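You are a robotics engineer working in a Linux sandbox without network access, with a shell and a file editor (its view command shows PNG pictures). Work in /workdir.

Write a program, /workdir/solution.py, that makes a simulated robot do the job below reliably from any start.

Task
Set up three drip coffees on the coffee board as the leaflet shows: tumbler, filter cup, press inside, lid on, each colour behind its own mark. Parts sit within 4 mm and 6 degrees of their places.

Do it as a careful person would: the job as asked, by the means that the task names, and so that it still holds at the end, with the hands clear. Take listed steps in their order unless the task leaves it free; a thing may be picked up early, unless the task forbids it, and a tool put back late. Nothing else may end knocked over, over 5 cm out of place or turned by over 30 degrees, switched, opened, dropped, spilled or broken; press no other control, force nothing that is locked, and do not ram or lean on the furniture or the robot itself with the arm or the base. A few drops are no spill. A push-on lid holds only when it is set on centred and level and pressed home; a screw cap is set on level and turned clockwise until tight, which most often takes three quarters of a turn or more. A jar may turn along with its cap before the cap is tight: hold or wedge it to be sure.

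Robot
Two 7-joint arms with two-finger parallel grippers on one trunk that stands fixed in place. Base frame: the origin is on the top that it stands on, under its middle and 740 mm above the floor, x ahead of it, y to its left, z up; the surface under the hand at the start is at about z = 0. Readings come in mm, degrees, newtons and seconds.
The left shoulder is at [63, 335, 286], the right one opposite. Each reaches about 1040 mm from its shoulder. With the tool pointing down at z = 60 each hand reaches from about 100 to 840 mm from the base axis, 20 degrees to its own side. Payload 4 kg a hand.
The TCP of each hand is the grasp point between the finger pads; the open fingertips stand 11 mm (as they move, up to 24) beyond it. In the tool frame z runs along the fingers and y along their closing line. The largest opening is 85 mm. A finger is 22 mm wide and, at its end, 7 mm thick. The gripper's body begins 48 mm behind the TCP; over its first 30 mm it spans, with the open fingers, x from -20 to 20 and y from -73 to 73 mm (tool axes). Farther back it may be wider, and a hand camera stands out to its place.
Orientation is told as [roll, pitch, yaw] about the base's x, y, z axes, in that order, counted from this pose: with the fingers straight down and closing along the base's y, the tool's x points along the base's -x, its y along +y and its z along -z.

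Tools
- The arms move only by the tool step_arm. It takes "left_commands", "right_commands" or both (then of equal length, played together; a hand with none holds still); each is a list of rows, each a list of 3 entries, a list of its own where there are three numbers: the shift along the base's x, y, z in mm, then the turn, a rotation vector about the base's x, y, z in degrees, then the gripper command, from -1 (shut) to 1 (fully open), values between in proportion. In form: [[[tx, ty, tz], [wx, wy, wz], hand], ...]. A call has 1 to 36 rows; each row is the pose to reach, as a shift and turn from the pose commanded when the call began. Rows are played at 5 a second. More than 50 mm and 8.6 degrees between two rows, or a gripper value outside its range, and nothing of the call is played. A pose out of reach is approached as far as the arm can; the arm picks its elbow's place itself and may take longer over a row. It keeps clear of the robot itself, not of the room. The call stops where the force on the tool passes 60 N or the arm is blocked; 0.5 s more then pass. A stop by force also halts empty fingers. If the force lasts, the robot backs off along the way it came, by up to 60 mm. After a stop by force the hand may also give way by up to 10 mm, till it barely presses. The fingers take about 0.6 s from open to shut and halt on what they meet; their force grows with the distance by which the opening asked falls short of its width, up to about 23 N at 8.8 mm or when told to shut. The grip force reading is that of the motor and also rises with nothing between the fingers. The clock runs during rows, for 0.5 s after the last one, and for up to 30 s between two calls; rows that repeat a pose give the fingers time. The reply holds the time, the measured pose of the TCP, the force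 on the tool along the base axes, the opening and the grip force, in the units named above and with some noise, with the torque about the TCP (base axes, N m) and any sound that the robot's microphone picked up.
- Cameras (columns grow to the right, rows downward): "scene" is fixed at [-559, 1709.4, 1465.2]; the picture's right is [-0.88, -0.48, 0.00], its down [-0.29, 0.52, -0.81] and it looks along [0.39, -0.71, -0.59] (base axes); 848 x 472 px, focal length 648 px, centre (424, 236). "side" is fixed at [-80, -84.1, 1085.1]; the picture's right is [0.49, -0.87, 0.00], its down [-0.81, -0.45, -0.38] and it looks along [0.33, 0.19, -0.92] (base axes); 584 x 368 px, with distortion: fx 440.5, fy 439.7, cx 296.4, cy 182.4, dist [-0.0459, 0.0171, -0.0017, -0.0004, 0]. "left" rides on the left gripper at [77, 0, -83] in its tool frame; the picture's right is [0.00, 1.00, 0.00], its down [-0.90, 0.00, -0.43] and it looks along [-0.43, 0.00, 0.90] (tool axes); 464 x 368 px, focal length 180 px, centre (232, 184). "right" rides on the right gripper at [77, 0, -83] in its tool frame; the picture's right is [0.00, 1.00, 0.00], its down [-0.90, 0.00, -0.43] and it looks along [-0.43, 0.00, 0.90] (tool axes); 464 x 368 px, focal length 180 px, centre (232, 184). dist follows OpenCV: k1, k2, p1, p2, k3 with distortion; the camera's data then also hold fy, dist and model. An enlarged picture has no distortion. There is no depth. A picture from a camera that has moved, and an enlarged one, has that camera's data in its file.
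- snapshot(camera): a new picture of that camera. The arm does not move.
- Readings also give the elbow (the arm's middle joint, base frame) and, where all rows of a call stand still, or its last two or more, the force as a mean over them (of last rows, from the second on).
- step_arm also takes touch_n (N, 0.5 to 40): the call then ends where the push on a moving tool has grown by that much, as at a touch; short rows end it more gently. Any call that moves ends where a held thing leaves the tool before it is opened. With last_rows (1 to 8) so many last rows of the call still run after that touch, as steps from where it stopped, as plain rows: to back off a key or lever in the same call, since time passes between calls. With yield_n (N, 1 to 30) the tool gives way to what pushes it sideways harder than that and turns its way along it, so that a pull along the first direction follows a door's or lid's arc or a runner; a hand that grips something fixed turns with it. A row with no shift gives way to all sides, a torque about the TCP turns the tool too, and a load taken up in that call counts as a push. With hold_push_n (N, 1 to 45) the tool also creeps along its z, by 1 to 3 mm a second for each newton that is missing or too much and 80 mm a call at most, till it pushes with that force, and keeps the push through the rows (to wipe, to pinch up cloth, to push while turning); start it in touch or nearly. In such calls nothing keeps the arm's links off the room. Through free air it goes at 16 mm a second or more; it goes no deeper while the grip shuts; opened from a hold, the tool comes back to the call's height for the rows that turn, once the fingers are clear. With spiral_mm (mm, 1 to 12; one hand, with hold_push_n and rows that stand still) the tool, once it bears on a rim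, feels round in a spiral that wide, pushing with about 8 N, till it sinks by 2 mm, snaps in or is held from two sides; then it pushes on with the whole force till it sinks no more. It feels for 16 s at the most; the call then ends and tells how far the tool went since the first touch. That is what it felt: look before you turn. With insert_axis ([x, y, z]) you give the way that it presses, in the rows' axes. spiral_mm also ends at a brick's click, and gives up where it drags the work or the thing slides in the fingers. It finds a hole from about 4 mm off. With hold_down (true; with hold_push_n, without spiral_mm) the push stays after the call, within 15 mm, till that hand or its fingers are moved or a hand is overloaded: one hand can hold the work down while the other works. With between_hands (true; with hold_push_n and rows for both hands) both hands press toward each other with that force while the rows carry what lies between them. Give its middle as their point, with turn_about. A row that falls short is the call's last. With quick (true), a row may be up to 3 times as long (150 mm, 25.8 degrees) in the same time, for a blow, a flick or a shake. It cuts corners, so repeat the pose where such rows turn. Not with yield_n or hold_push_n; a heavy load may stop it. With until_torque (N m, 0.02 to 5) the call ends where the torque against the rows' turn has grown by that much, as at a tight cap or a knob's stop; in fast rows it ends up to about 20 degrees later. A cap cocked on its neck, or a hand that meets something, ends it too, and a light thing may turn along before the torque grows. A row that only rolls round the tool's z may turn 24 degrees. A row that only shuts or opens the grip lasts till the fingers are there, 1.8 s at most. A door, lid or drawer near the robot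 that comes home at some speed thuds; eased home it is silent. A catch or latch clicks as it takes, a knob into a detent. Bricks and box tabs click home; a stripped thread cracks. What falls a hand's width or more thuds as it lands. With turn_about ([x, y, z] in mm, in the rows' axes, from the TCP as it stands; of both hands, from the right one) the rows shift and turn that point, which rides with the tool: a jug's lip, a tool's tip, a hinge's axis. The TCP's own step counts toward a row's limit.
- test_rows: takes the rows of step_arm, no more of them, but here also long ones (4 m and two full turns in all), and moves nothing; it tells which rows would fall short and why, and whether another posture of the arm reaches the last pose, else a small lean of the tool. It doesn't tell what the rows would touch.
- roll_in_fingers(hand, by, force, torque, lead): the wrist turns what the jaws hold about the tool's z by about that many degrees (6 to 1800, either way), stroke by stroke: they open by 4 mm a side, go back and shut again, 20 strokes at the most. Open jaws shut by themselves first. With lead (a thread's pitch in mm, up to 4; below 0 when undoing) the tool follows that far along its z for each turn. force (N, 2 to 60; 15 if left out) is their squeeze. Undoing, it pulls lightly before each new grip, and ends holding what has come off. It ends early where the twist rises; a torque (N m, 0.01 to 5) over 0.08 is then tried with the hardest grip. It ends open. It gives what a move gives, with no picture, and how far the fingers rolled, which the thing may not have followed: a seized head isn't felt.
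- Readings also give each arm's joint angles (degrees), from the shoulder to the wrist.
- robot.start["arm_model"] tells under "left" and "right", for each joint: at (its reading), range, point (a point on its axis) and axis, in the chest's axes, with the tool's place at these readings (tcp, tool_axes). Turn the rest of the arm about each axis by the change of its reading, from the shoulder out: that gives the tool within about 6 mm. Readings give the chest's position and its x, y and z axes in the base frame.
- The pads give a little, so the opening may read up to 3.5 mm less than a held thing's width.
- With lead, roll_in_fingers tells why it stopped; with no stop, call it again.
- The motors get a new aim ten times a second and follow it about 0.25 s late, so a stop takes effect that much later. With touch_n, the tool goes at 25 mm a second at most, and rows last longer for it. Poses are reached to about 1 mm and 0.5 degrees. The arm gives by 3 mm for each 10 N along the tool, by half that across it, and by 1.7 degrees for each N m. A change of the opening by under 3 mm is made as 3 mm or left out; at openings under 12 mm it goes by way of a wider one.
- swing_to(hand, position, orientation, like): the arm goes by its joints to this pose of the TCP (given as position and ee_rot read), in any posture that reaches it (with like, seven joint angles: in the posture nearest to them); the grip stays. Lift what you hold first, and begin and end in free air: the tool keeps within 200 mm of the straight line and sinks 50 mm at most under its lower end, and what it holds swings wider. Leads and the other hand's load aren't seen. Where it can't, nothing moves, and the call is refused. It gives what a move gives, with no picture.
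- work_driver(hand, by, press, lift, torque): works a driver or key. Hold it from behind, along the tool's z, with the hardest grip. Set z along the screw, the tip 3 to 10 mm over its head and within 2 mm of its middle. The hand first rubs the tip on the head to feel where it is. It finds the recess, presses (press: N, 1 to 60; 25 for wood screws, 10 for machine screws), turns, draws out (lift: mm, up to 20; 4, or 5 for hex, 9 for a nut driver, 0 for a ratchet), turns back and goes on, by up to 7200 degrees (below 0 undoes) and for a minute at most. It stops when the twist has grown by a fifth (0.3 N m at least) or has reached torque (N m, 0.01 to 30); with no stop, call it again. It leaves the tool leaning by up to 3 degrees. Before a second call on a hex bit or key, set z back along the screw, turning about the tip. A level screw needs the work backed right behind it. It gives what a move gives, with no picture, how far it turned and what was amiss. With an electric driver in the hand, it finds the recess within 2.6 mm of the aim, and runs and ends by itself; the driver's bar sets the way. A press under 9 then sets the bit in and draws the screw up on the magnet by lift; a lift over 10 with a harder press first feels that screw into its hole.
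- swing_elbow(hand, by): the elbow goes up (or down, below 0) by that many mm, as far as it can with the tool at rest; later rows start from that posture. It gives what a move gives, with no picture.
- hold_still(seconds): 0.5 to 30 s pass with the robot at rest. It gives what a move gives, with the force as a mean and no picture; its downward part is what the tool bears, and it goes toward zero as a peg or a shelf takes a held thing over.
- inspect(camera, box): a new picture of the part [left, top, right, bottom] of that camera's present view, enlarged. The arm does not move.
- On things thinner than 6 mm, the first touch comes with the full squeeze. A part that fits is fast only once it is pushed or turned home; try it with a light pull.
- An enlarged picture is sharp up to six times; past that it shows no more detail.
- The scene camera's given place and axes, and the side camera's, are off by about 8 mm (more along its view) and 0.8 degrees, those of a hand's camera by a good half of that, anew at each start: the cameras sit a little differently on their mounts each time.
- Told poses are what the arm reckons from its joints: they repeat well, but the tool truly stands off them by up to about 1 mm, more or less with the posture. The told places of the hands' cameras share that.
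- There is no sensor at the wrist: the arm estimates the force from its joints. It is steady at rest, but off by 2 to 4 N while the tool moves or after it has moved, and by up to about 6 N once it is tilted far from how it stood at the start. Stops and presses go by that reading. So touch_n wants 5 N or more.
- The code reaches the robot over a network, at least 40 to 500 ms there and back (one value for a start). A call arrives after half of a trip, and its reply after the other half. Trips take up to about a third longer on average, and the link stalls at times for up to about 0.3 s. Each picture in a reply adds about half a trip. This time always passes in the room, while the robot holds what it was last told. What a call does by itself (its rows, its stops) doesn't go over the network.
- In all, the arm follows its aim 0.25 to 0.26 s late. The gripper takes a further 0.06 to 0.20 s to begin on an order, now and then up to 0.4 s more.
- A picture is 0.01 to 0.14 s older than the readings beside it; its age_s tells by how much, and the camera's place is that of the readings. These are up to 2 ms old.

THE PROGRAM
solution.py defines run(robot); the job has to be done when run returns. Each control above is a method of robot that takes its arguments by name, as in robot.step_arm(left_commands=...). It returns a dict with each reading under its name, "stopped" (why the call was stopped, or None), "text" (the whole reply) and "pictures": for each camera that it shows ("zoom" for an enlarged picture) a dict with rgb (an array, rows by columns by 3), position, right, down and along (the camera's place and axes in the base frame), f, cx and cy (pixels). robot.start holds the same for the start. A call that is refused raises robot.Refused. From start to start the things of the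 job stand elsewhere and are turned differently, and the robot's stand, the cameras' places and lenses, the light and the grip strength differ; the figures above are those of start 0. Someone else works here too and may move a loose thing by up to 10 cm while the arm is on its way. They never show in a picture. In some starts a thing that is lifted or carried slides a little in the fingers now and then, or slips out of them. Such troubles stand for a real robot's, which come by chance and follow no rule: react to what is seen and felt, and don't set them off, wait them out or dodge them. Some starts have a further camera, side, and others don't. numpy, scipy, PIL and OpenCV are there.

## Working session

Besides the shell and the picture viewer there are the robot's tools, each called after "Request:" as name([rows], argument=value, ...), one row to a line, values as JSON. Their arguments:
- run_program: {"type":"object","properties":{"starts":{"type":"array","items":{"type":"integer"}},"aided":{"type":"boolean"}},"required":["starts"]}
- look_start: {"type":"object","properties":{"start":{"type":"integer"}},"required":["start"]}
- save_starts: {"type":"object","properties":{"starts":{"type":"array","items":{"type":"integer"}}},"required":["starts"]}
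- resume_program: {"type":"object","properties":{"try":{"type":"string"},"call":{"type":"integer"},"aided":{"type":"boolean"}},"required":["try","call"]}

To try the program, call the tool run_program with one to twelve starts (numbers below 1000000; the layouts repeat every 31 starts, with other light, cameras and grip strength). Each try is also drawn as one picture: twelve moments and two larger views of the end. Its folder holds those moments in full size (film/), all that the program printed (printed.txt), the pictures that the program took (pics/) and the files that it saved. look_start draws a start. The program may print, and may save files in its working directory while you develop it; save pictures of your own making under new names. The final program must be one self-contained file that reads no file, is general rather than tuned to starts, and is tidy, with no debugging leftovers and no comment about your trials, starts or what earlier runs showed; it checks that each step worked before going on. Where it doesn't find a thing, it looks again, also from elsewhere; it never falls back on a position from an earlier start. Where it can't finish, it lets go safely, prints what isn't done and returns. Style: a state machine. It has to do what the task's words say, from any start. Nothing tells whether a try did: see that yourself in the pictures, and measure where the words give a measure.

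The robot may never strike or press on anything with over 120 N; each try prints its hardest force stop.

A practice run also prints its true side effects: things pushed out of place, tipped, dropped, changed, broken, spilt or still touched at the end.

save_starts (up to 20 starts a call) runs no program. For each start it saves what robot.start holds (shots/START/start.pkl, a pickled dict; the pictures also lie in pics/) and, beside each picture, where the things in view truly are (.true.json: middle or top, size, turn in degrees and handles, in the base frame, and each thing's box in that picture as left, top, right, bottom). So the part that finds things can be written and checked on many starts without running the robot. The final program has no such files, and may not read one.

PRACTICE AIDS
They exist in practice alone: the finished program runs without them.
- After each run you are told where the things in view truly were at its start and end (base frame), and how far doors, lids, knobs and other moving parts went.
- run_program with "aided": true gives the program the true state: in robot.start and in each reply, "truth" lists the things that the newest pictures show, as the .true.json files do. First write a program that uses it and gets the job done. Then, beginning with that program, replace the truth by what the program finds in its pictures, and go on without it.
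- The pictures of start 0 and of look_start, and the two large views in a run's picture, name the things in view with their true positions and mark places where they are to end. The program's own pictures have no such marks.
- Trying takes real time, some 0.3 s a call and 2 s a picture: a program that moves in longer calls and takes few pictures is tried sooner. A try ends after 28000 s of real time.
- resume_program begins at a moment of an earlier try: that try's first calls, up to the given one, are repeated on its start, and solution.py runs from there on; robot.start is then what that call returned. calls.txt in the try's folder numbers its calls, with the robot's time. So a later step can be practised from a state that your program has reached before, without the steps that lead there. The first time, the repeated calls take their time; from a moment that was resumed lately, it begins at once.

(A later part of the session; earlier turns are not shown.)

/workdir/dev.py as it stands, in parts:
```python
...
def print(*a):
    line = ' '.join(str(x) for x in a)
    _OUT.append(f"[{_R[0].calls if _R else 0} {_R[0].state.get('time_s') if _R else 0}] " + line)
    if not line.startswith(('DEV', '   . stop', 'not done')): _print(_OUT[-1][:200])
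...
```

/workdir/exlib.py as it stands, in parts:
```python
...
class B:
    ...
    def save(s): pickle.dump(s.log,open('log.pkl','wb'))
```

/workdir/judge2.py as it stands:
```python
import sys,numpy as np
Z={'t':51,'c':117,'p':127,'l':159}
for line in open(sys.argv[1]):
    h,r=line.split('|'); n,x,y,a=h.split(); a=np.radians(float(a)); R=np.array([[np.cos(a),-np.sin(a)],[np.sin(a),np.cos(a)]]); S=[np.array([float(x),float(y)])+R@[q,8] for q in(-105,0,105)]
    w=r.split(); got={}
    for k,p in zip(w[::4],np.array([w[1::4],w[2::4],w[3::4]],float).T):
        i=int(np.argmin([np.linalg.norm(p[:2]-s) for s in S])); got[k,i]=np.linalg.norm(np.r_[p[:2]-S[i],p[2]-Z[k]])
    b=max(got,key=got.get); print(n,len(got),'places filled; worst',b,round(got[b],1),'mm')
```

Request:
run_program(starts=[1031,1032,1033,1034,1035,1036,1037,1038,1039,1040], aided=false)

```text
start 1031: the program ran to its end; ended at 720 s after 396 calls; force stops 0; side effects: none; picture: runs/029_start1031/film.png
truly, at the start (base frame, mm): coffee board middle [283.0, 108.0, 11.0], turned 12.0 degrees; milk tumbler middle [420.0, 259.0, 39.0], turned -122.0 degrees; filter cup middle [450.0, -216.0, 33.0], turned -92.0 degrees; filter press middle [150.0, 255.0, 15.0], turned -89.0 degrees; filter lid middle [144.0, -201.0, 15.0], turned -87.0 degrees; milk tumbler middle [480.0, 442.0, 39.0], turned -95.0 degrees; filter cup middle [267.0, -391.0, 33.0], turned -60.0 degrees; filter press middle [293.0, 362.0, 15.0], turned -58.0 degrees; filter lid middle [160.0, -56.0, 15.0], turned 60.0 degrees; milk tumbler middle [383.0, 550.0, 39.0], turned -60.0 degrees; filter cup middle [361.0, -111.0, 33.0], turned -87.0 degrees; filter press middle [223.0, 558.0, 15.0],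 turned -103.0 degrees; filter lid middle [322.0, -208.0, 15.0], turned -65.0 degrees; leaflet middle [630.0, 116.0, 133.0], turned -86.0 degrees
truly, at the end (base frame, mm): coffee board middle [283.0, 108.0, 11.0], turned 12.0 degrees; milk tumbler middle [179.0, 95.0, 51.0], turned 179.0 degrees; filter cup middle [179.0, 96.0, 117.0], turned -31.0 degrees; filter press middle [385.0, 138.0, 127.0], turned -104.0 degrees; filter lid middle [179.0, 96.0, 159.0], turned -87.0 degrees; milk tumbler middle [283.0, 115.0, 51.0], turned 130.0 degrees; filter cup middle [283.0, 116.0, 117.0], turned 90.0 degrees; filter press middle [179.0, 96.0, 127.0], turned -133.0 degrees; filter lid middle [283.0, 116.0, 159.0], turned 30.0 degrees; milk tumbler middle [385.0, 137.0, 51.0], turned 150.0 degrees; filter cup middle [385.0, 138.0, 117.0], turned -87.0 degrees; filter press middle [283.0, 116.0, 127.0], turned 137.0 degrees; filter lid middle [384.0, 138.0, 159.0], turned -35.0 degrees
three drip coffees are set up

start 1032: the program ran to its end; ended at 865 s after 488 calls; force stops 0; side effects: none; picture: runs/029_start1032/film.png
truly, at the start (base frame, mm): coffee board middle [252.0, 170.0, 11.0], turned -4.0 degrees; milk tumbler middle [348.0, 331.0, 39.0], turned -95.0 degrees; filter cup middle [452.0, -199.0, 33.0], turned -7.0 degrees; filter press middle [250.0, 378.0, 15.0], turned 54.0 degrees; filter lid middle [235.0, -308.0, 15.0], turned -110.0 degrees; milk tumbler middle [399.0, 460.0, 39.0], turned -119.0 degrees; filter cup middle [379.0, -348.0, 33.0], turned -106.0 degrees; filter press middle [141.0, 424.0, 15.0], turned -62.0 degrees; filter lid middle [131.0, 28.0, 15.0], turned -60.0 degrees; milk tumbler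 middle [418.0, 560.0, 39.0], turned -65.0 degrees; filter cup middle [321.0, 31.0, 33.0], turned -117.0 degrees; filter press middle [251.0, 543.0, 15.0], turned -75.0 degrees; filter lid middle [146.0, -68.0, 15.0], turned -79.0 degrees; leaflet middle [556.0, 113.0, 133.0], turned -89.0 degrees
truly, at the end (base frame, mm): coffee board middle [252.0, 170.0, 11.0], turned -4.0 degrees; milk tumbler middle [148.0, 187.0, 51.0], turned 175.0 degrees; filter cup middle [148.0, 188.0, 117.0], turned 38.0 degrees; filter press middle [358.0, 173.0, 127.0], turned -6.0 degrees; filter lid middle [149.0, 188.0, 159.0], turned -79.0 degrees; milk tumbler middle [252.0, 179.0, 51.0], turned 136.0 degrees; filter cup middle [252.0, 180.0, 117.0], turned 120.0 degrees; filter lid middle [253.0, 181.0, 159.0], turned -16.0 degrees; milk tumbler middle [358.0, 172.0, 51.0], turned -154.0 degrees; filter cup middle [358.0, 173.0, 117.0], turned -88.0 degrees; filter press middle [148.0, 189.0, 127.0], turned 165.0 degrees; filter lid middle [357.0, 173.0, 159.0], turned -127.0 degrees
carry: the gold cup left the fingers
the gold cup is not where it was
carry: the red lid left the fingers
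the red lid is not where it was
three drip coffees are set up

start 1033: the program ran to its end; ended at 762 s after 415 calls; force stops 0; side effects: none; picture: runs/029_start1033/film.png
truly, at the start (base frame, mm): coffee board middle [274.0, 147.0, 11.0], turned -79.0 degrees; milk tumbler middle [435.0, 373.0, 39.0], turned -54.0 degrees; filter cup middle [374.0, -204.0, 33.0], turned -96.0 degrees; filter press middle [284.0, 385.0, 15.0], turned -86.0 degrees; filter lid middle [199.0, -334.0, 15.0], turned -116.0 degrees; milk tumbler middle [444.0, 476.0, 39.0], turned -89.0 degrees; filter cup middle [401.0, -355.0, 33.0], turned -79.0 degrees; filter press middle [185.0, 463.0, 15.0], turned -76.0 degrees; filter lid middle [113.0, -96.0, 15.0], turned 38.0 degrees; milk tumbler middle [353.0, 532.0, 39.0], turned 120.0 degrees; filter cup middle [452.0, -32.0, 33.0], turned -71.0 degrees; filter press middle [221.0, 595.0, 15.0], turned -129.0 degrees; filter lid middle [145.0, -201.0, 15.0], turned -25.0 degrees; leaflet middle [637.0, 60.0, 133.0], turned -91.0 degrees
truly, at the end (base frame, mm): coffee board middle [274.0, 147.0, 11.0], turned -79.0 degrees; milk tumbler middle [301.0, 47.0, 51.0], turned -115.0 degrees; filter cup middle [263.0, 253.0, 117.0], turned -50.0 degrees; filter press middle [301.0, 47.0, 127.0], turned -146.0 degrees; filter lid middle [263.0, 253.0, 159.0], turned -130.0 degrees; milk tumbler middle [282.0, 150.0, 51.0], turned -149.0 degrees; filter cup middle [282.0, 150.0, 117.0], turned -30.0 degrees; filter press middle [263.0, 253.0, 127.0], turned 164.0 degrees; filter lid middle [283.0, 149.0, 159.0], turned -7.0 degrees; milk tumbler middle [262.0, 252.0, 51.0], turned 46.0 degrees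; filter cup middle [302.0, 46.0, 117.0], turned -56.0 degrees; filter press middle [283.0, 150.0, 127.0], turned 112.0 degrees; filter lid middle [302.0, 47.0, 159.0], turned -55.0 degrees
three drip coffees are set up

start 1034: the program ran to its end; ended at 763 s after 463 calls; force stops 0; side effects: none; picture: runs/029_start1034/film.png
truly, at the start (base frame, mm): coffee board middle [177.0, 163.0, 11.0], turned 178.0 degrees; milk tumbler middle [370.0, 418.0, 39.0], turned -35.0 degrees; filter cup middle [372.0, -121.0, 33.0], turned -94.0 degrees; filter press middle [174.0, 396.0, 15.0], turned -63.0 degrees; filter lid middle [182.0, -88.0, 15.0], turned -89.0 degrees; milk tumbler middle [363.0, 546.0, 39.0], turned 68.0 degrees; filter cup middle [417.0, -242.0, 33.0], turned -75.0 degrees; filter press middle [146.0, 585.0, 15.0], turned -57.0 degrees; filter lid middle [190.0, 21.0, 15.0], turned -100.0 degrees; milk tumbler middle [310.0, 707.0, 39.0], turned -113.0 degrees; filter cup middle [376.0, 9.0, 33.0], turned -99.0 degrees; filter press middle [259.0, 551.0, 15.0], turned -61.0 degrees; filter lid middle [261.0, -123.0, 15.0], turned -88.0 degrees; leaflet middle [568.0, 223.0, 133.0], turned -98.0 degrees
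truly, at the end (base frame, mm): coffee board middle [177.0, 163.0, 11.0], turned 178.0 degrees; milk tumbler middle [72.0, 159.0, 51.0], turned -157.0 degrees; filter cup middle [282.0, 151.0, 117.0], turned -79.0 degrees; filter press middle [177.0, 155.0, 127.0], turned 177.0 degrees; filter lid middle [283.0, 151.0, 159.0], turned -103.0 degrees; milk tumbler middle [177.0, 155.0, 51.0], turned -21.0 degrees; filter cup middle [177.0, 155.0, 117.0], turned -30.0 degrees; filter press middle [282.0, 150.0, 127.0], turned 153.0 degrees; filter lid middle [176.0, 155.0, 159.0], turned -70.0 degrees; milk tumbler middle [282.0, 151.0, 51.0], turned 51.0 degrees; filter cup middle [72.0, 160.0, 117.0], turned -80.0 degrees; filter press middle [72.0, 160.0, 127.0], turned 149.0 degrees; filter lid middle [73.0, 161.0, 159.0], turned -129.0 degrees
the tumbler is not where it was
three drip coffees are set up

start 1035: the program ran to its end; ended at 740 s after 447 calls; force stops 0; side effects: none; picture: runs/029_start1035/film.png
truly, at the start (base frame, mm): coffee board middle [288.0, 160.0, 11.0], turned 161.0 degrees; milk tumbler middle [360.0, 316.0, 39.0], turned -78.0 degrees; filter cup middle [366.0, -275.0, 33.0], turned -90.0 degrees; filter press middle [173.0, 334.0, 15.0], turned -170.0 degrees; filter lid middle [213.0, -384.0, 15.0], turned -86.0 degrees; milk tumbler middle [352.0, 404.0, 39.0], turned -76.0 degrees; filter cup middle [471.0, -277.0, 33.0], turned -91.0 degrees; filter press middle [265.0, 340.0, 15.0], turned -81.0 degrees; filter lid middle [275.0, -151.0, 15.0], turned -90.0 degrees; milk tumbler middle [479.0, 451.0, 39.0], turned -66.0 degrees; filter cup middle [401.0, -74.0, 33.0], turned -114.0 degrees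; filter press middle [155.0, 465.0, 15.0], turned -116.0 degrees; filter lid middle [169.0, -222.0, 15.0], turned -62.0 degrees; leaflet middle [595.0, 12.0, 133.0], turned -92.0 degrees
truly, at the end (base frame, mm): coffee board middle [288.0, 160.0, 11.0], turned 161.0 degrees; milk tumbler middle [185.0, 186.0, 51.0], turned -78.0 degrees; filter cup middle [384.0, 119.0, 117.0], turned -45.0 degrees; filter press middle [185.0, 186.0, 127.0], turned 115.0 degrees; filter lid middle [385.0, 119.0, 159.0], turned 50.0 degrees; milk tumbler middle [384.0, 119.0, 51.0], turned -136.0 degrees; filter cup middle [285.0, 154.0, 117.0], turned -61.0 degrees; filter press middle [384.0, 119.0, 127.0], turned -126.0 degrees; filter lid middle [285.0, 153.0, 159.0], turned -90.0 degrees; milk tumbler middle [285.0, 153.0, 51.0], turned -141.0 degrees; filter cup middle [185.0, 186.0, 117.0], turned -68.0 degrees; filter press middle [284.0, 154.0, 127.0], turned 49.0 degrees; filter lid middle [184.0, 186.0, 159.0], turned -92.0 degrees
three drip coffees are set up

start 1036: the program ran to its end; ended at 747 s after 407 calls; force stops 0; side effects: none; picture: runs/029_start1036/film.png
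truly, at the start (base frame, mm): coffee board middle [214.0, -90.0, 11.0], turned -87.0 degrees; milk tumbler middle [330.0, 38.0, 39.0], turned 4.0 degrees; filter cup middle [483.0, -387.0, 33.0], turned -101.0 degrees; filter press middle [202.0, 134.0, 15.0], turned 156.0 degrees; filter lid middle [139.0, -492.0, 15.0], turned -82.0 degrees; milk tumbler middle [359.0, 252.0, 39.0], turned -110.0 degrees; filter cup middle [439.0, -526.0, 33.0], turned -76.0 degrees; filter press middle [206.0, 272.0, 15.0], turned -90.0 degrees; filter lid middle [181.0, -340.0, 15.0], turned -79.0 degrees; milk tumbler middle [439.0, 350.0, 39.0], turned -70.0 degrees; filter cup middle [357.0, -284.0, 33.0], turned -84.0 degrees; filter press middle [262.0, 358.0, 15.0], turned -79.0 degrees; filter lid middle [384.0, -411.0, 15.0], turned -89.0 degrees; leaflet middle [528.0, 1.0, 133.0], turned -87.0 degrees
truly, at the end (base frame, mm): coffee board middle [214.0, -90.0, 11.0], turned -87.0 degrees; milk tumbler middle [229.0, -193.0, 51.0], turned -11.0 degrees; filter cup middle [217.0, 16.0, 117.0], turned -25.0 degrees; filter press middle [228.0, -193.0, 127.0], turned 111.0 degrees; filter lid middle [217.0, 16.0, 159.0], turned 97.0 degrees; milk tumbler middle [222.0, -90.0, 51.0], turned -170.0 degrees; filter cup middle [221.0, -90.0, 117.0], turned -16.0 degrees; filter press middle [221.0, -90.0, 127.0], turned -121.0 degrees; filter lid middle [222.0, -89.0, 159.0], turned -3.0 degrees; milk tumbler middle [216.0, 16.0, 51.0], turned -145.0 degrees; filter cup middle [229.0, -193.0, 117.0], turned -54.0 degrees; filter press middle [217.0, 16.0, 127.0], turned -168.0 degrees; filter lid middle [229.0, -193.0, 159.0], turned -14.0 degrees
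three drip coffees are set up

start 1037: the program ran to its end; ended at 690 s after 414 calls; force stops 0; side effects: none; picture: runs/029_start1037/film.png
truly, at the start (base frame, mm): coffee board middle [256.0, 5.0, 11.0], turned 18.0 degrees; milk tumbler middle [274.0, 189.0, 39.0], turned -115.0 degrees; filter cup middle [508.0, -270.0, 33.0], turned -92.0 degrees; filter press middle [157.0, 259.0, 15.0], turned -83.0 degrees; filter lid middle [155.0, -414.0, 15.0], turned -73.0 degrees; milk tumbler middle [375.0, 323.0, 39.0], turned -104.0 degrees; filter cup middle [374.0, -316.0, 33.0], turned -102.0 degrees; filter press middle [203.0, 358.0, 15.0], turned -116.0 degrees; filter lid middle [162.0, -211.0, 15.0], turned -61.0 degrees; milk tumbler middle [484.0, 377.0, 39.0], turned -92.0 degrees; filter cup middle [395.0, -184.0, 33.0], turned -89.0 degrees; filter press middle [200.0, 495.0, 15.0], turned -108.0 degrees; filter lid middle [159.0, -320.0, 15.0], turned -95.0 degrees; leaflet middle [593.0, 15.0, 133.0], turned -83.0 degrees
truly, at the end (base frame, mm): coffee board middle [256.0, 5.0, 11.0], turned 18.0 degrees; milk tumbler middle [154.0, -18.0, 51.0], turned 125.0 degrees; filter cup middle [154.0, -18.0, 117.0], turned -107.0 degrees; filter press middle [354.0, 46.0, 127.0], turned -128.0 degrees; filter lid middle [153.0, -17.0, 159.0], turned 77.0 degrees; milk tumbler middle [254.0, 13.0, 51.0], turned 136.0 degrees; filter cup middle [254.0, 14.0, 117.0], turned -42.0 degrees; filter press middle [153.0, -19.0, 127.0], turned -146.0 degrees; filter lid middle [254.0, 15.0, 159.0], turned -76.0 degrees; milk tumbler middle [354.0, 45.0, 51.0], turned 148.0 degrees; filter cup middle [354.0, 45.0, 117.0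], turned -59.0 degrees; filter press middle [254.0, 14.0, 127.0], turned 132.0 degrees; filter lid middle [353.0, 47.0, 159.0], turned 25.0 degrees
three drip coffees are set up

start 1038: the program ran to its end; ended at 760 s after 420 calls; force stops 0; side effects: none; picture: runs/029_start1038/film.png
truly, at the start (base frame, mm): coffee board middle [246.0, -3.0, 11.0], turned 165.0 degrees; milk tumbler middle [446.0, 149.0, 39.0], turned -82.0 degrees; filter cup middle [441.0, -371.0, 33.0], turned -99.0 degrees; filter press middle [285.0, 210.0, 15.0], turned 17.0 degrees; filter lid middle [222.0, -455.0, 15.0], turned -107.0 degrees; milk tumbler middle [381.0, 272.0, 39.0], turned -36.0 degrees; filter cup middle [381.0, -524.0, 33.0], turned -102.0 degrees; filter press middle [147.0, 267.0, 15.0], turned -170.0 degrees; filter lid middle [188.0, -160.0, 15.0], turned -55.0 degrees; milk tumbler middle [481.0, 290.0, 39.0], turned -118.0 degrees; filter cup middle [389.0, -226.0, 33.0], turned -131.0 degrees; filter press middle [221.0, 382.0, 15.0], turned -98.0 degrees; filter lid middle [266.0, -273.0, 15.0], turned -50.0 degrees; leaflet middle [605.0, -30.0, 133.0], turned -92.0 degrees
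truly, at the end (base frame, mm): coffee board middle [246.0, -3.0, 11.0], turned 165.0 degrees; milk tumbler middle [143.0, 17.0, 51.0], turned 159.0 degrees; filter cup middle [346.0, -35.0, 117.0], turned -39.0 degrees; filter press middle [345.0, -36.0, 127.0], turned 2.0 degrees; filter lid middle [346.0, -35.0, 159.0], turned 13.0 degrees; milk tumbler middle [244.0, -10.0, 51.0], turned -171.0 degrees; filter cup middle [244.0, -9.0, 117.0], turned -27.0 degrees; filter press middle [244.0, -8.0, 127.0], turned 145.0 degrees; filter lid middle [244.0, -8.0, 159.0], turned -24.0 degrees; milk tumbler middle [345.0, -36.0, 51.0], turned 92.0 degrees; filter cup middle [143.0, 18.0, 117.0], turned 33.0 degrees; filter press middle [143.0, 17.0, 127.0], turned -112.0 degrees; filter lid middle [142.0, 18.0, 159.0], turned 40.0 degrees
the red cup is not where it was
three drip coffees are set up

start 1039: the program ran to its end; ended at 756 s after 444 calls; force stops 0; side effects: none; picture: runs/029_start1039/film.png
truly, at the start (base frame, mm): coffee board middle [243.0, 19.0, 11.0], turned -170.0 degrees; milk tumbler middle [384.0, 180.0, 39.0], turned -52.0 degrees; filter cup middle [442.0, -304.0, 33.0], turned -105.0 degrees; filter press middle [290.0, 253.0, 15.0], turned -89.0 degrees; filter lid middle [158.0, -323.0, 15.0], turned 93.0 degrees; milk tumbler middle [381.0, 305.0, 39.0], turned -119.0 degrees; filter cup middle [349.0, -453.0, 33.0], turned -93.0 degrees; filter press middle [167.0, 265.0, 15.0], turned -90.0 degrees; filter lid middle [202.0, -158.0, 15.0], turned -89.0 degrees; milk tumbler middle [373.0, 458.0, 39.0], turned -123.0 degrees; filter cup middle [424.0, -171.0, 33.0], turned -83.0 degrees; filter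 press middle [289.0, 430.0, 15.0], turned -111.0 degrees; filter lid middle [288.0, -337.0, 15.0], turned -62.0 degrees; leaflet middle [586.0, 126.0, 133.0], turned -85.0 degrees
truly, at the end (base frame, mm): coffee board middle [243.0, 19.0, 11.0], turned -170.0 degrees; milk tumbler middle [141.0, -7.0, 51.0], turned 174.0 degrees; filter cup middle [347.0, 31.0, 117.0], turned -56.0 degrees; filter press middle [140.0, -8.0, 127.0], turned -154.0 degrees; filter lid middle [347.0, 31.0, 159.0], turned -177.0 degrees; milk tumbler middle [244.0, 11.0, 51.0], turned 106.0 degrees; filter cup middle [244.0, 12.0, 117.0], turned 11.0 degrees; filter press middle [347.0, 30.0, 127.0], turned -119.0 degrees; filter lid middle [243.0, 12.0, 159.0], turned -89.0 degrees; milk tumbler middle [347.0, 30.0, 51.0], turned 87.0 degrees; filter cup middle [140.0, -8.0, 117.0], turned 36.0 degrees; filter press middle [243.0, 12.0, 127.0], turned 140.0 degrees; filter lid middle [140.0, -8.0, 159.0], turned 13.0 degrees
carry: the silver cup left the fingers
the silver cup is not where it was
the silver lid is not where it was
three drip coffees are set up

start 1040: the program ran to its end; ended at 993 s after 525 calls; force stops 0; side effects: none; picture: runs/029_start1040/film.png
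truly, at the start (base frame, mm): coffee board middle [222.0, -52.0, 11.0], turned -81.0 degrees; milk tumbler middle [383.0, 123.0, 39.0], turned -21.0 degrees; filter cup middle [357.0, -426.0, 33.0], turned -92.0 degrees; filter press middle [183.0, 201.0, 15.0], turned -92.0 degrees; filter lid middle [150.0, -409.0, 15.0], turned -68.0 degrees; milk tumbler middle [437.0, 259.0, 39.0], turned -76.0 degrees; filter cup middle [489.0, -497.0, 33.0], turned -119.0 degrees; filter press middle [298.0, 263.0, 15.0], turned -90.0 degrees; filter lid middle [287.0, -292.0, 15.0], turned -148.0 degrees; milk tumbler middle [357.0, 390.0, 39.0], turned -114.0 degrees; filter cup middle [436.0, -297.0, 33.0], turned -84.0 degrees; filter press middle [232.0, 364.0, 15.0], turned -45.0 degrees; filter lid middle [255.0, -432.0, 15.0], turned -92.0 degrees; leaflet middle [554.0, -14.0, 133.0], turned -92.0 degrees
truly, at the end (base frame, mm): coffee board middle [222.0, -52.0, 11.0], turned -81.0 degrees; milk tumbler middle [244.0, -153.0, 51.0], turned -52.0 degrees; filter cup middle [214.0, 54.0, 117.0], turned -18.0 degrees; filter press middle [214.0, 54.0, 127.0], turned 55.0 degrees; filter lid middle [215.0, 53.0, 159.0], turned 81.0 degrees; milk tumbler middle [231.0, -51.0, 51.0], turned -137.0 degrees; filter cup middle [232.0, -50.0, 117.0], turned -166.0 degrees; filter press middle [245.0, -152.0, 127.0], turned -149.0 degrees; filter lid middle [232.0, -49.0, 159.0], turned -89.0 degrees; milk tumbler middle [215.0, 53.0, 51.0], turned 166.0 degrees; filter cup middle [245.0, -152.0, 117.0], turned -39.0 degrees; filter press middle [232.0, -49.0, 127.0], turned -62.0 degrees; filter lid middle [246.0, -152.0, 159.0], turned -1.0 degrees
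the tumbler is not where it was
the gold cup does not sit well
carry: the press left the fingers
the press does not sit well
the press does not sit well
the press is not where it was
the silver lid does not sit well
three drip coffees are set up
```

```bash
cd /workdir && cat > /tmp/end29.txt <<'EOF'
1031 283 108 12 | t 179 95 51 c 179 96 117 p 385 138 127 l 179 96 159 t 283 115 51 c 283 116 117 p 179 96 127 l 283 116 159 t 385 137 51 c 385 138 117 p 283 116 127 l 384 138 159
1032 252 170 -4 | t 148 187 51 c 148 188 117 p 358 173 127 l 149 188 159 t 252 179 51 c 252 180 117 l 253 181 159 t 358 172 51 c 358 173 117 p 148 189 127 l 357 173 159
1033 274 147 -79 | t 301 47 51 c 263 253 117 p 301 47 127 l 263 253 159 t 282 150 51 c 282 150 117 p 263 253 127 l 283 149 159 t 262 252 51 c 302 46 117 p 283 150 127 l 302 47 159
1034 177 163 178 | t 72 159 51 c 282 151 117 p 177 155 127 l 283 151 159 t 177 155 51 c 177 155 117 p 282 150 127 l 176 155 159 t 282 151 51 c 72 160 117 p 72 160 127 l 73 161 159
1035 288 160 161 | t 185 186 51 c 384 119 117 p 185 186 127 l 385 119 159 t 384 119 51 c 285 154 117 p 384 119 127 l 285 153 159 t 285 153 51 c 185 186 117 p 284 154 127 l 184 186 159
1036 214 -90 -87 | t 229 -193 51 c 217 16 117 p 228 -193 127 l 217 16 159 t 222 -90 51 c 221 -90 117 p 221 -90 127 l 222 -89 159 t 216 16 51 c 229 -193 117 p 217 16 127 l 229 -193 159
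1037 256 5 18 | t 154 -18 51 c 154 -18 117 p 354 46 127 l 153 -17 159 t 254 13 51 c 254 14 117 p 153 -19 127 l 254 15 159 t 354 45 51 c 354 45 117 p 254 14 127 l 353 47 159
1038 246 -3 165 | t 143 17 51 c 346 -35 117 p 345 -36 127 l 346 -35 159 t 244 -10 51 c 244 -9 117 p 244 -8 127 l 244 -8 159 t 345 -36 51 c 143 18 117 p 143 17 127 l 142 18 159
1039 243 19 -170 | t 141 -7 51 c 347 31 117 p 140 -8 127 l 347 31 159 t 244 11 51 c 244 12 117 p 347 30 127 l 243 12 159 t 347 30 51 c 140 -8 117 p 243 12 127 l 140 -8 159
1040 222 -52 -81 | t 244 -153 51 c 214 54 117 p 214 54 127 l 215 53 159 t 231 -51 51 c 232 -50 117 p 245 -152 127 l 232 -49 159 t 215 53 51 c 245 -152 117 p 232 -49 127 l 246 -152 159
EOF
python judge2.py /tmp/end29.txt; python - <<'EOF'
import glob,cv2,json,numpy as np
r='runs/029_start1032'
z=sorted(glob.glob(r+'/pics/*.png'),key=lambda f:int(f.split('/')[-1].split('_')[0]))
ims=[]
for f in z[-60:]:
    im=cv2.resize(cv2.imread(f),(116,92),interpolation=cv2.INTER_AREA); cv2.putText(im,f.split('/')[-1].split('_')[0],(2,12),0,.45,(255,255,255),1); ims.append(im)
cv2.imwrite('v/a.png',np.vstack([np.hstack(ims[i:i+12]) for i in range(0,60,12)]))
EOF
```

```text
1031 12 places filled; worst ('c', 0) 2.0 mm
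1032 11 places filled; worst ('p', 0) 3.7 mm
1033 12 places filled; worst ('p', 1) 1.9 mm
1034 12 places filled; worst ('l', 2) 2.6 mm
1035 12 places filled; worst ('l', 2) 2.2 mm
1036 12 places filled; worst ('t', 2) 2.1 mm
1037 12 places filled; worst ('l', 0) 2.9 mm
1038 12 places filled; worst ('c', 0) 3.0 mm
1039 12 places filled; worst ('c', 0) 1.8 mm
1040 12 places filled; worst ('p', 2) 2.8 mm
```

View /workdir/v/a.png

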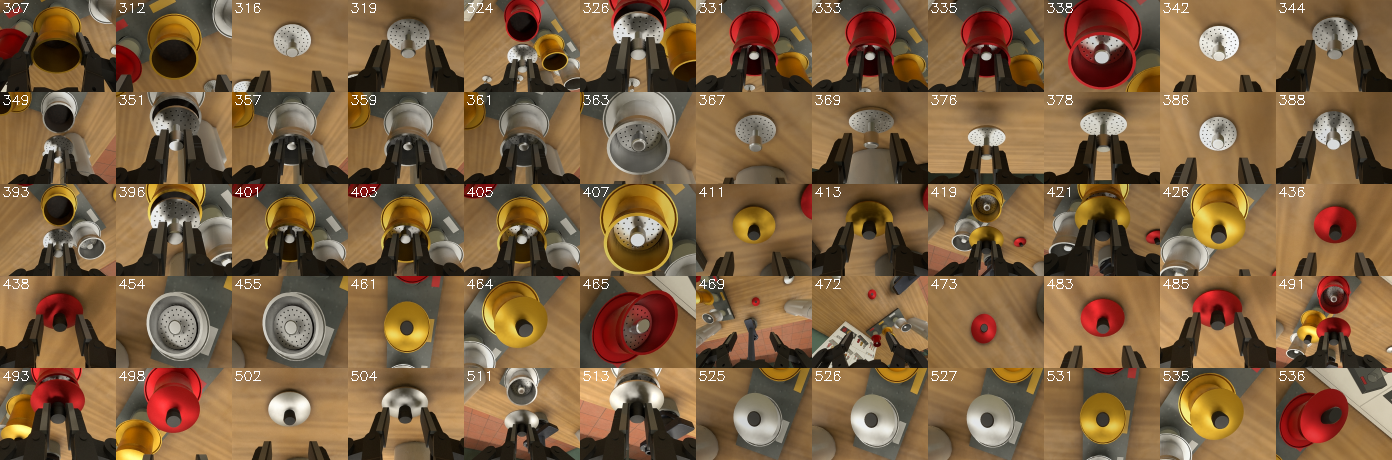

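```bash
cd /workdir && cmp solution.py final_v2.py && echo same && wc -l solution.py && ls runs | tail -35 && ls runs/$(ls runs | tail -1) && ls runs/$(ls runs | tail -1)/pics | tail -12
```

```text
same
1894 solution.py
026_start118
026_start122
026_start124
026_start125
027_start1010
027_start1011
027_start1012
027_start1013
027_start1014
027_start1015
027_start1016
027_start1017
027_start1018
027_start1019
028_start1020
028_start1021
028_start1022
028_start1023
028_start1024
028_start1025
028_start1026
028_start1027
028_start1028
028_start1029
028_start1030
029_start1031
029_start1032
029_start1033
029_start1034
029_start1035
029_start1036
029_start1037
029_start1038
029_start1039
029_start1040
calls.txt
film
film.png
pics
printed.txt
solution.py
557_zoom.json
557_zoom.png
562_zoom.json
562_zoom.png
568_zoom.json
568_zoom.png
569_zoom.json
569_zoom.png
572_zoom.json
572_zoom.png
573_zoom.json
573_zoom.png
```

```bash
cd /workdir && cat > /tmp/mont.py <<'EOF'
import glob, sys, os
from PIL import Image, ImageDraw
runs = sorted(glob.glob('runs/028_*')) + sorted(glob.glob('runs/029_*'))
print(len(runs))
print(sorted(os.listdir(runs[0] + '/film')))
W, H = 240, 190
for part, group in enumerate([runs[:7], runs[7:14], runs[14:]]):
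    sheet = Image.new('RGB', (W * 6, H * len(group)))
    d = ImageDraw.Draw(sheet)
    for r, run in enumerate(group):
        pics = sorted(glob.glob(run + '/pics/*.png'), key=lambda p: int(os.path.basename(p).split('_')[0]))[-6:]
        for c, p in enumerate(pics):
            im = Image.open(p).convert('RGB')
            im.thumbnail((W, H))
            sheet.paste(im, (c * W, r * H))
            d.text((c * W + 3, r * H + 3), run[-4:] + ' ' + os.path.basename(p)[:-4], fill=(255, 255, 0))
    sheet.save(f'/workdir/colour_check_{part}.png')
EOF
python3 /tmp/mont.py
```

```text
21
['00_0s.png', '01_28s.png', '02_69s.png', '03_97s.png', '04_124s.png', '05_177s.png', '06_222s.png', '07_319s.png', '08_395s.png', '09_497s.png', '10_683s.png', '11_735s.png']
```

View /workdir/colour_check_0.png

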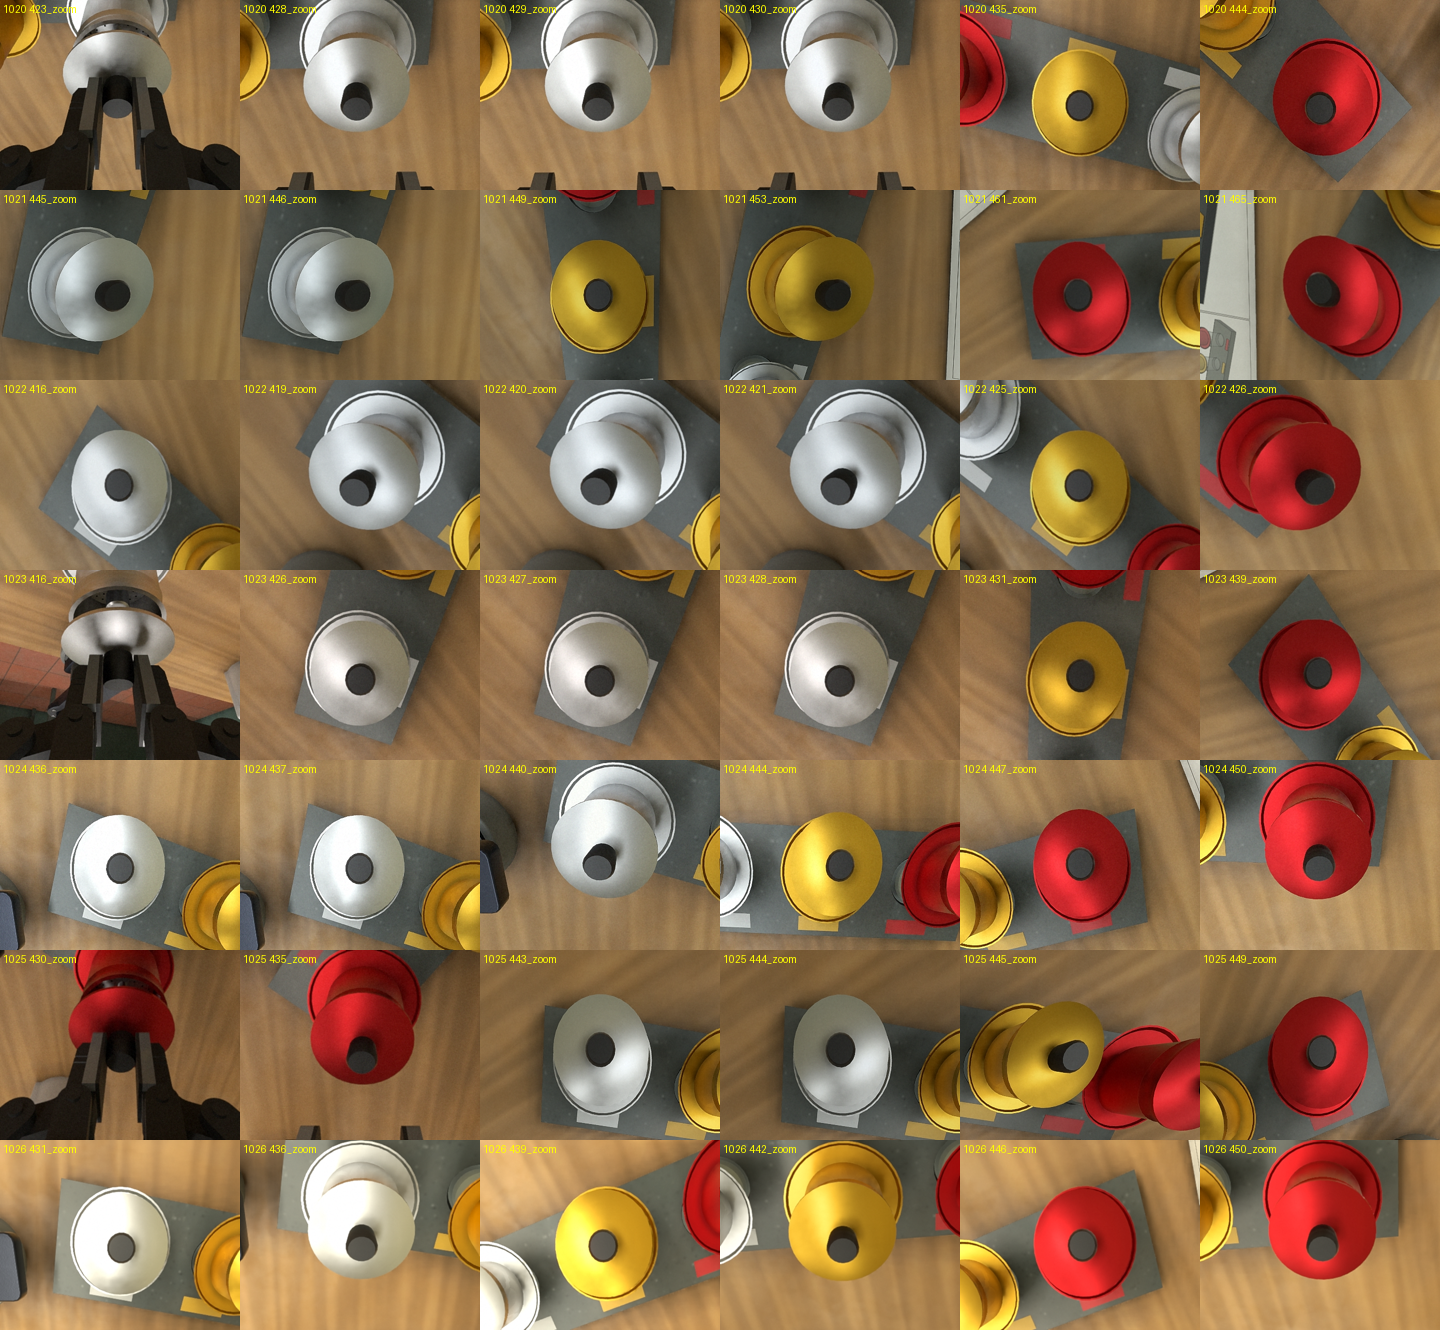

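View /workdir/colour_check_1.png

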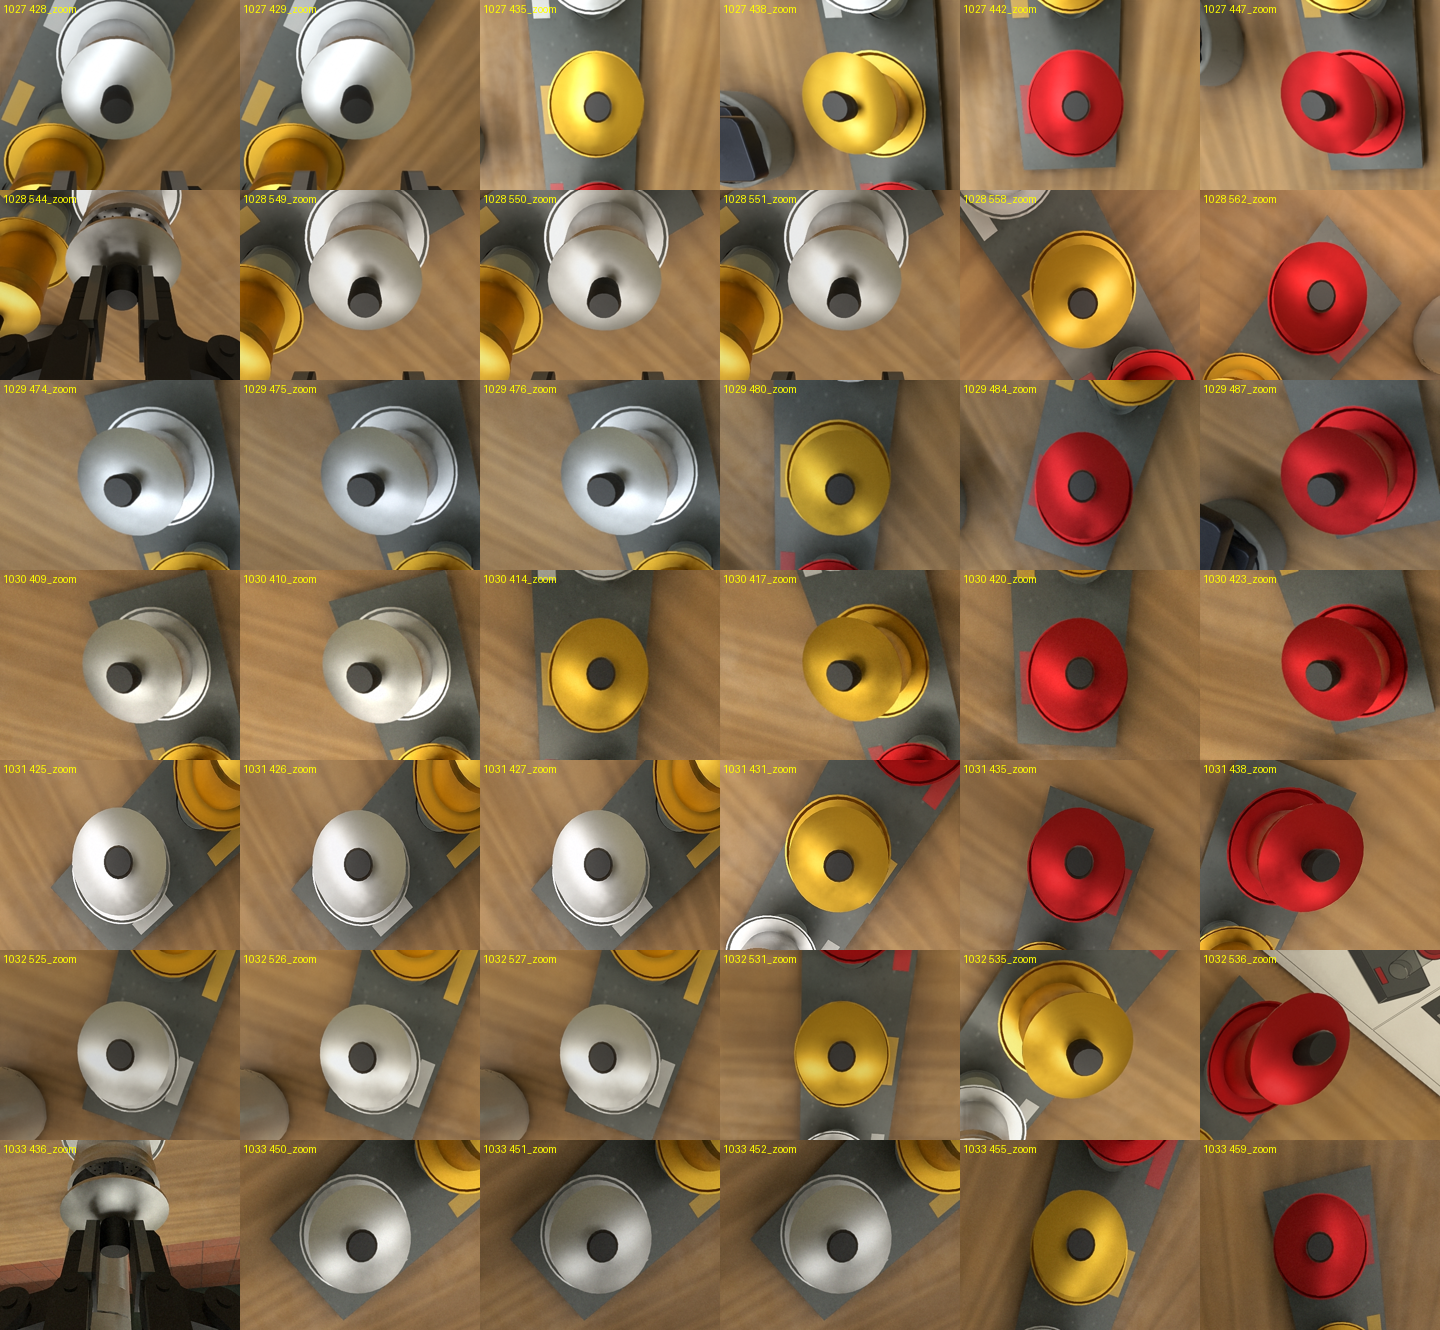

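View /workdir/colour_check_2.png

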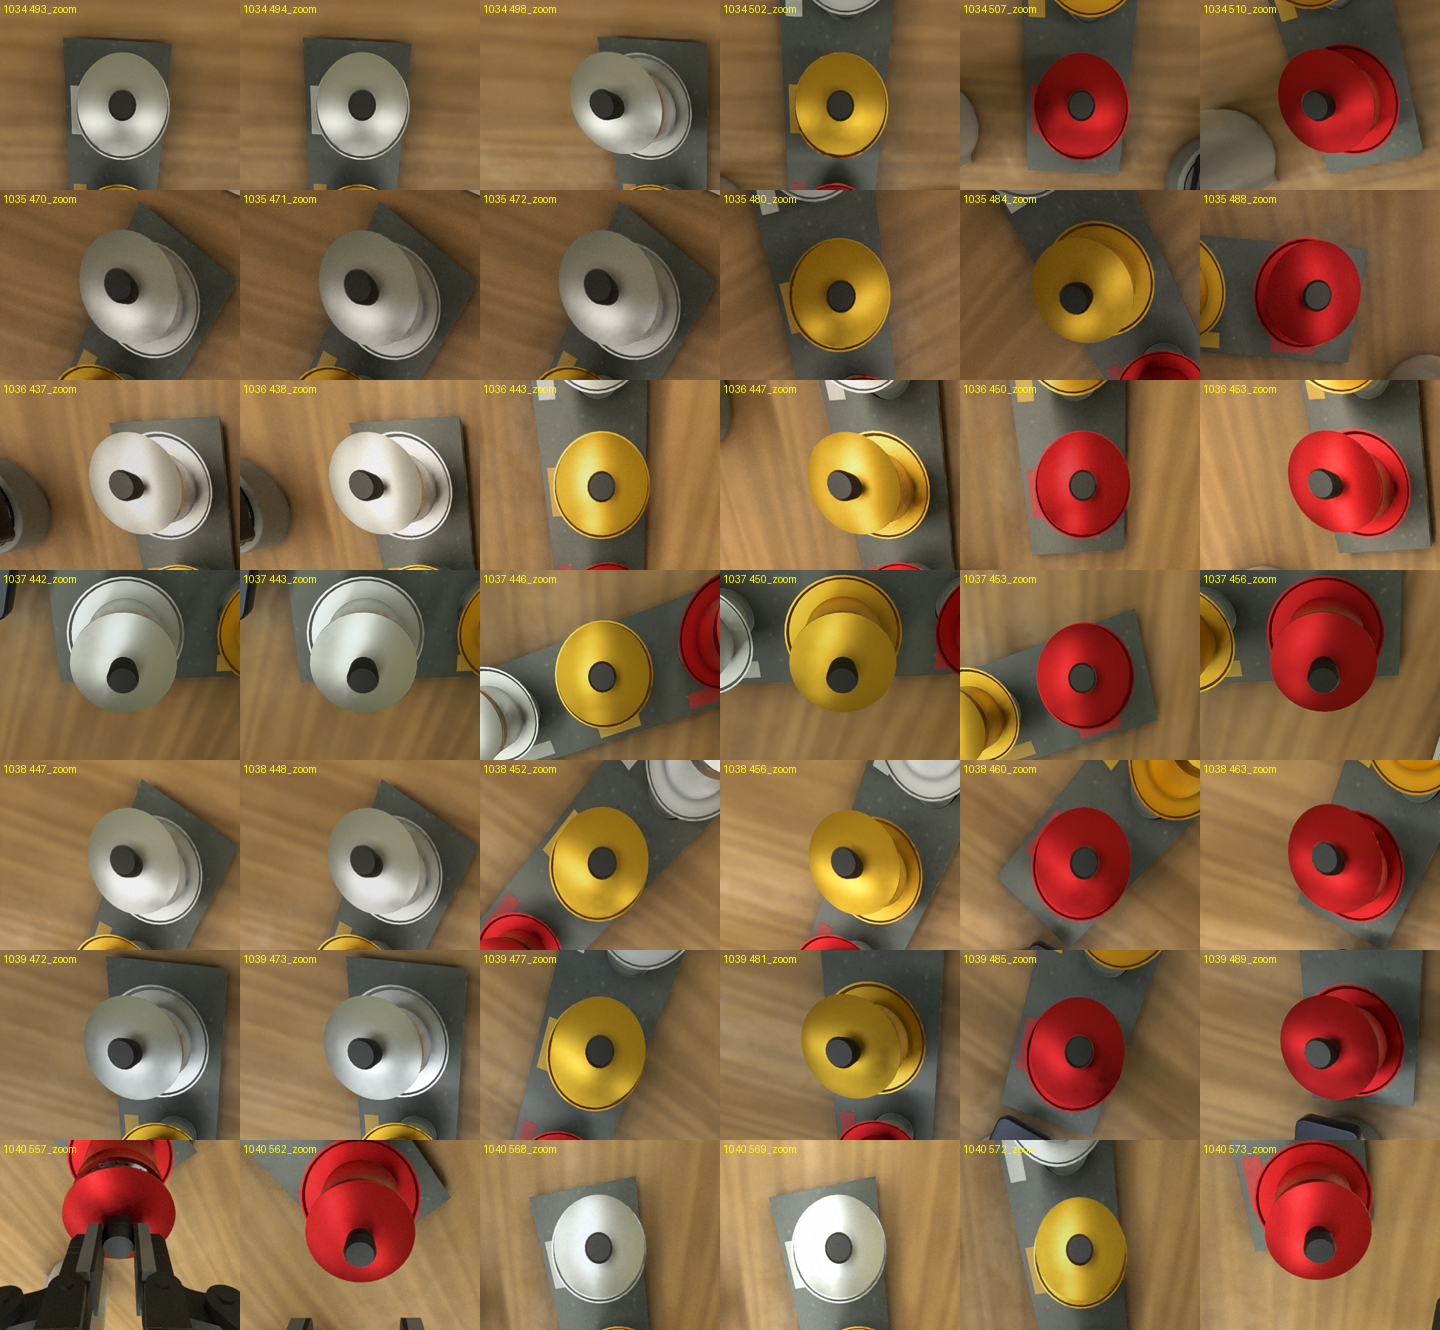

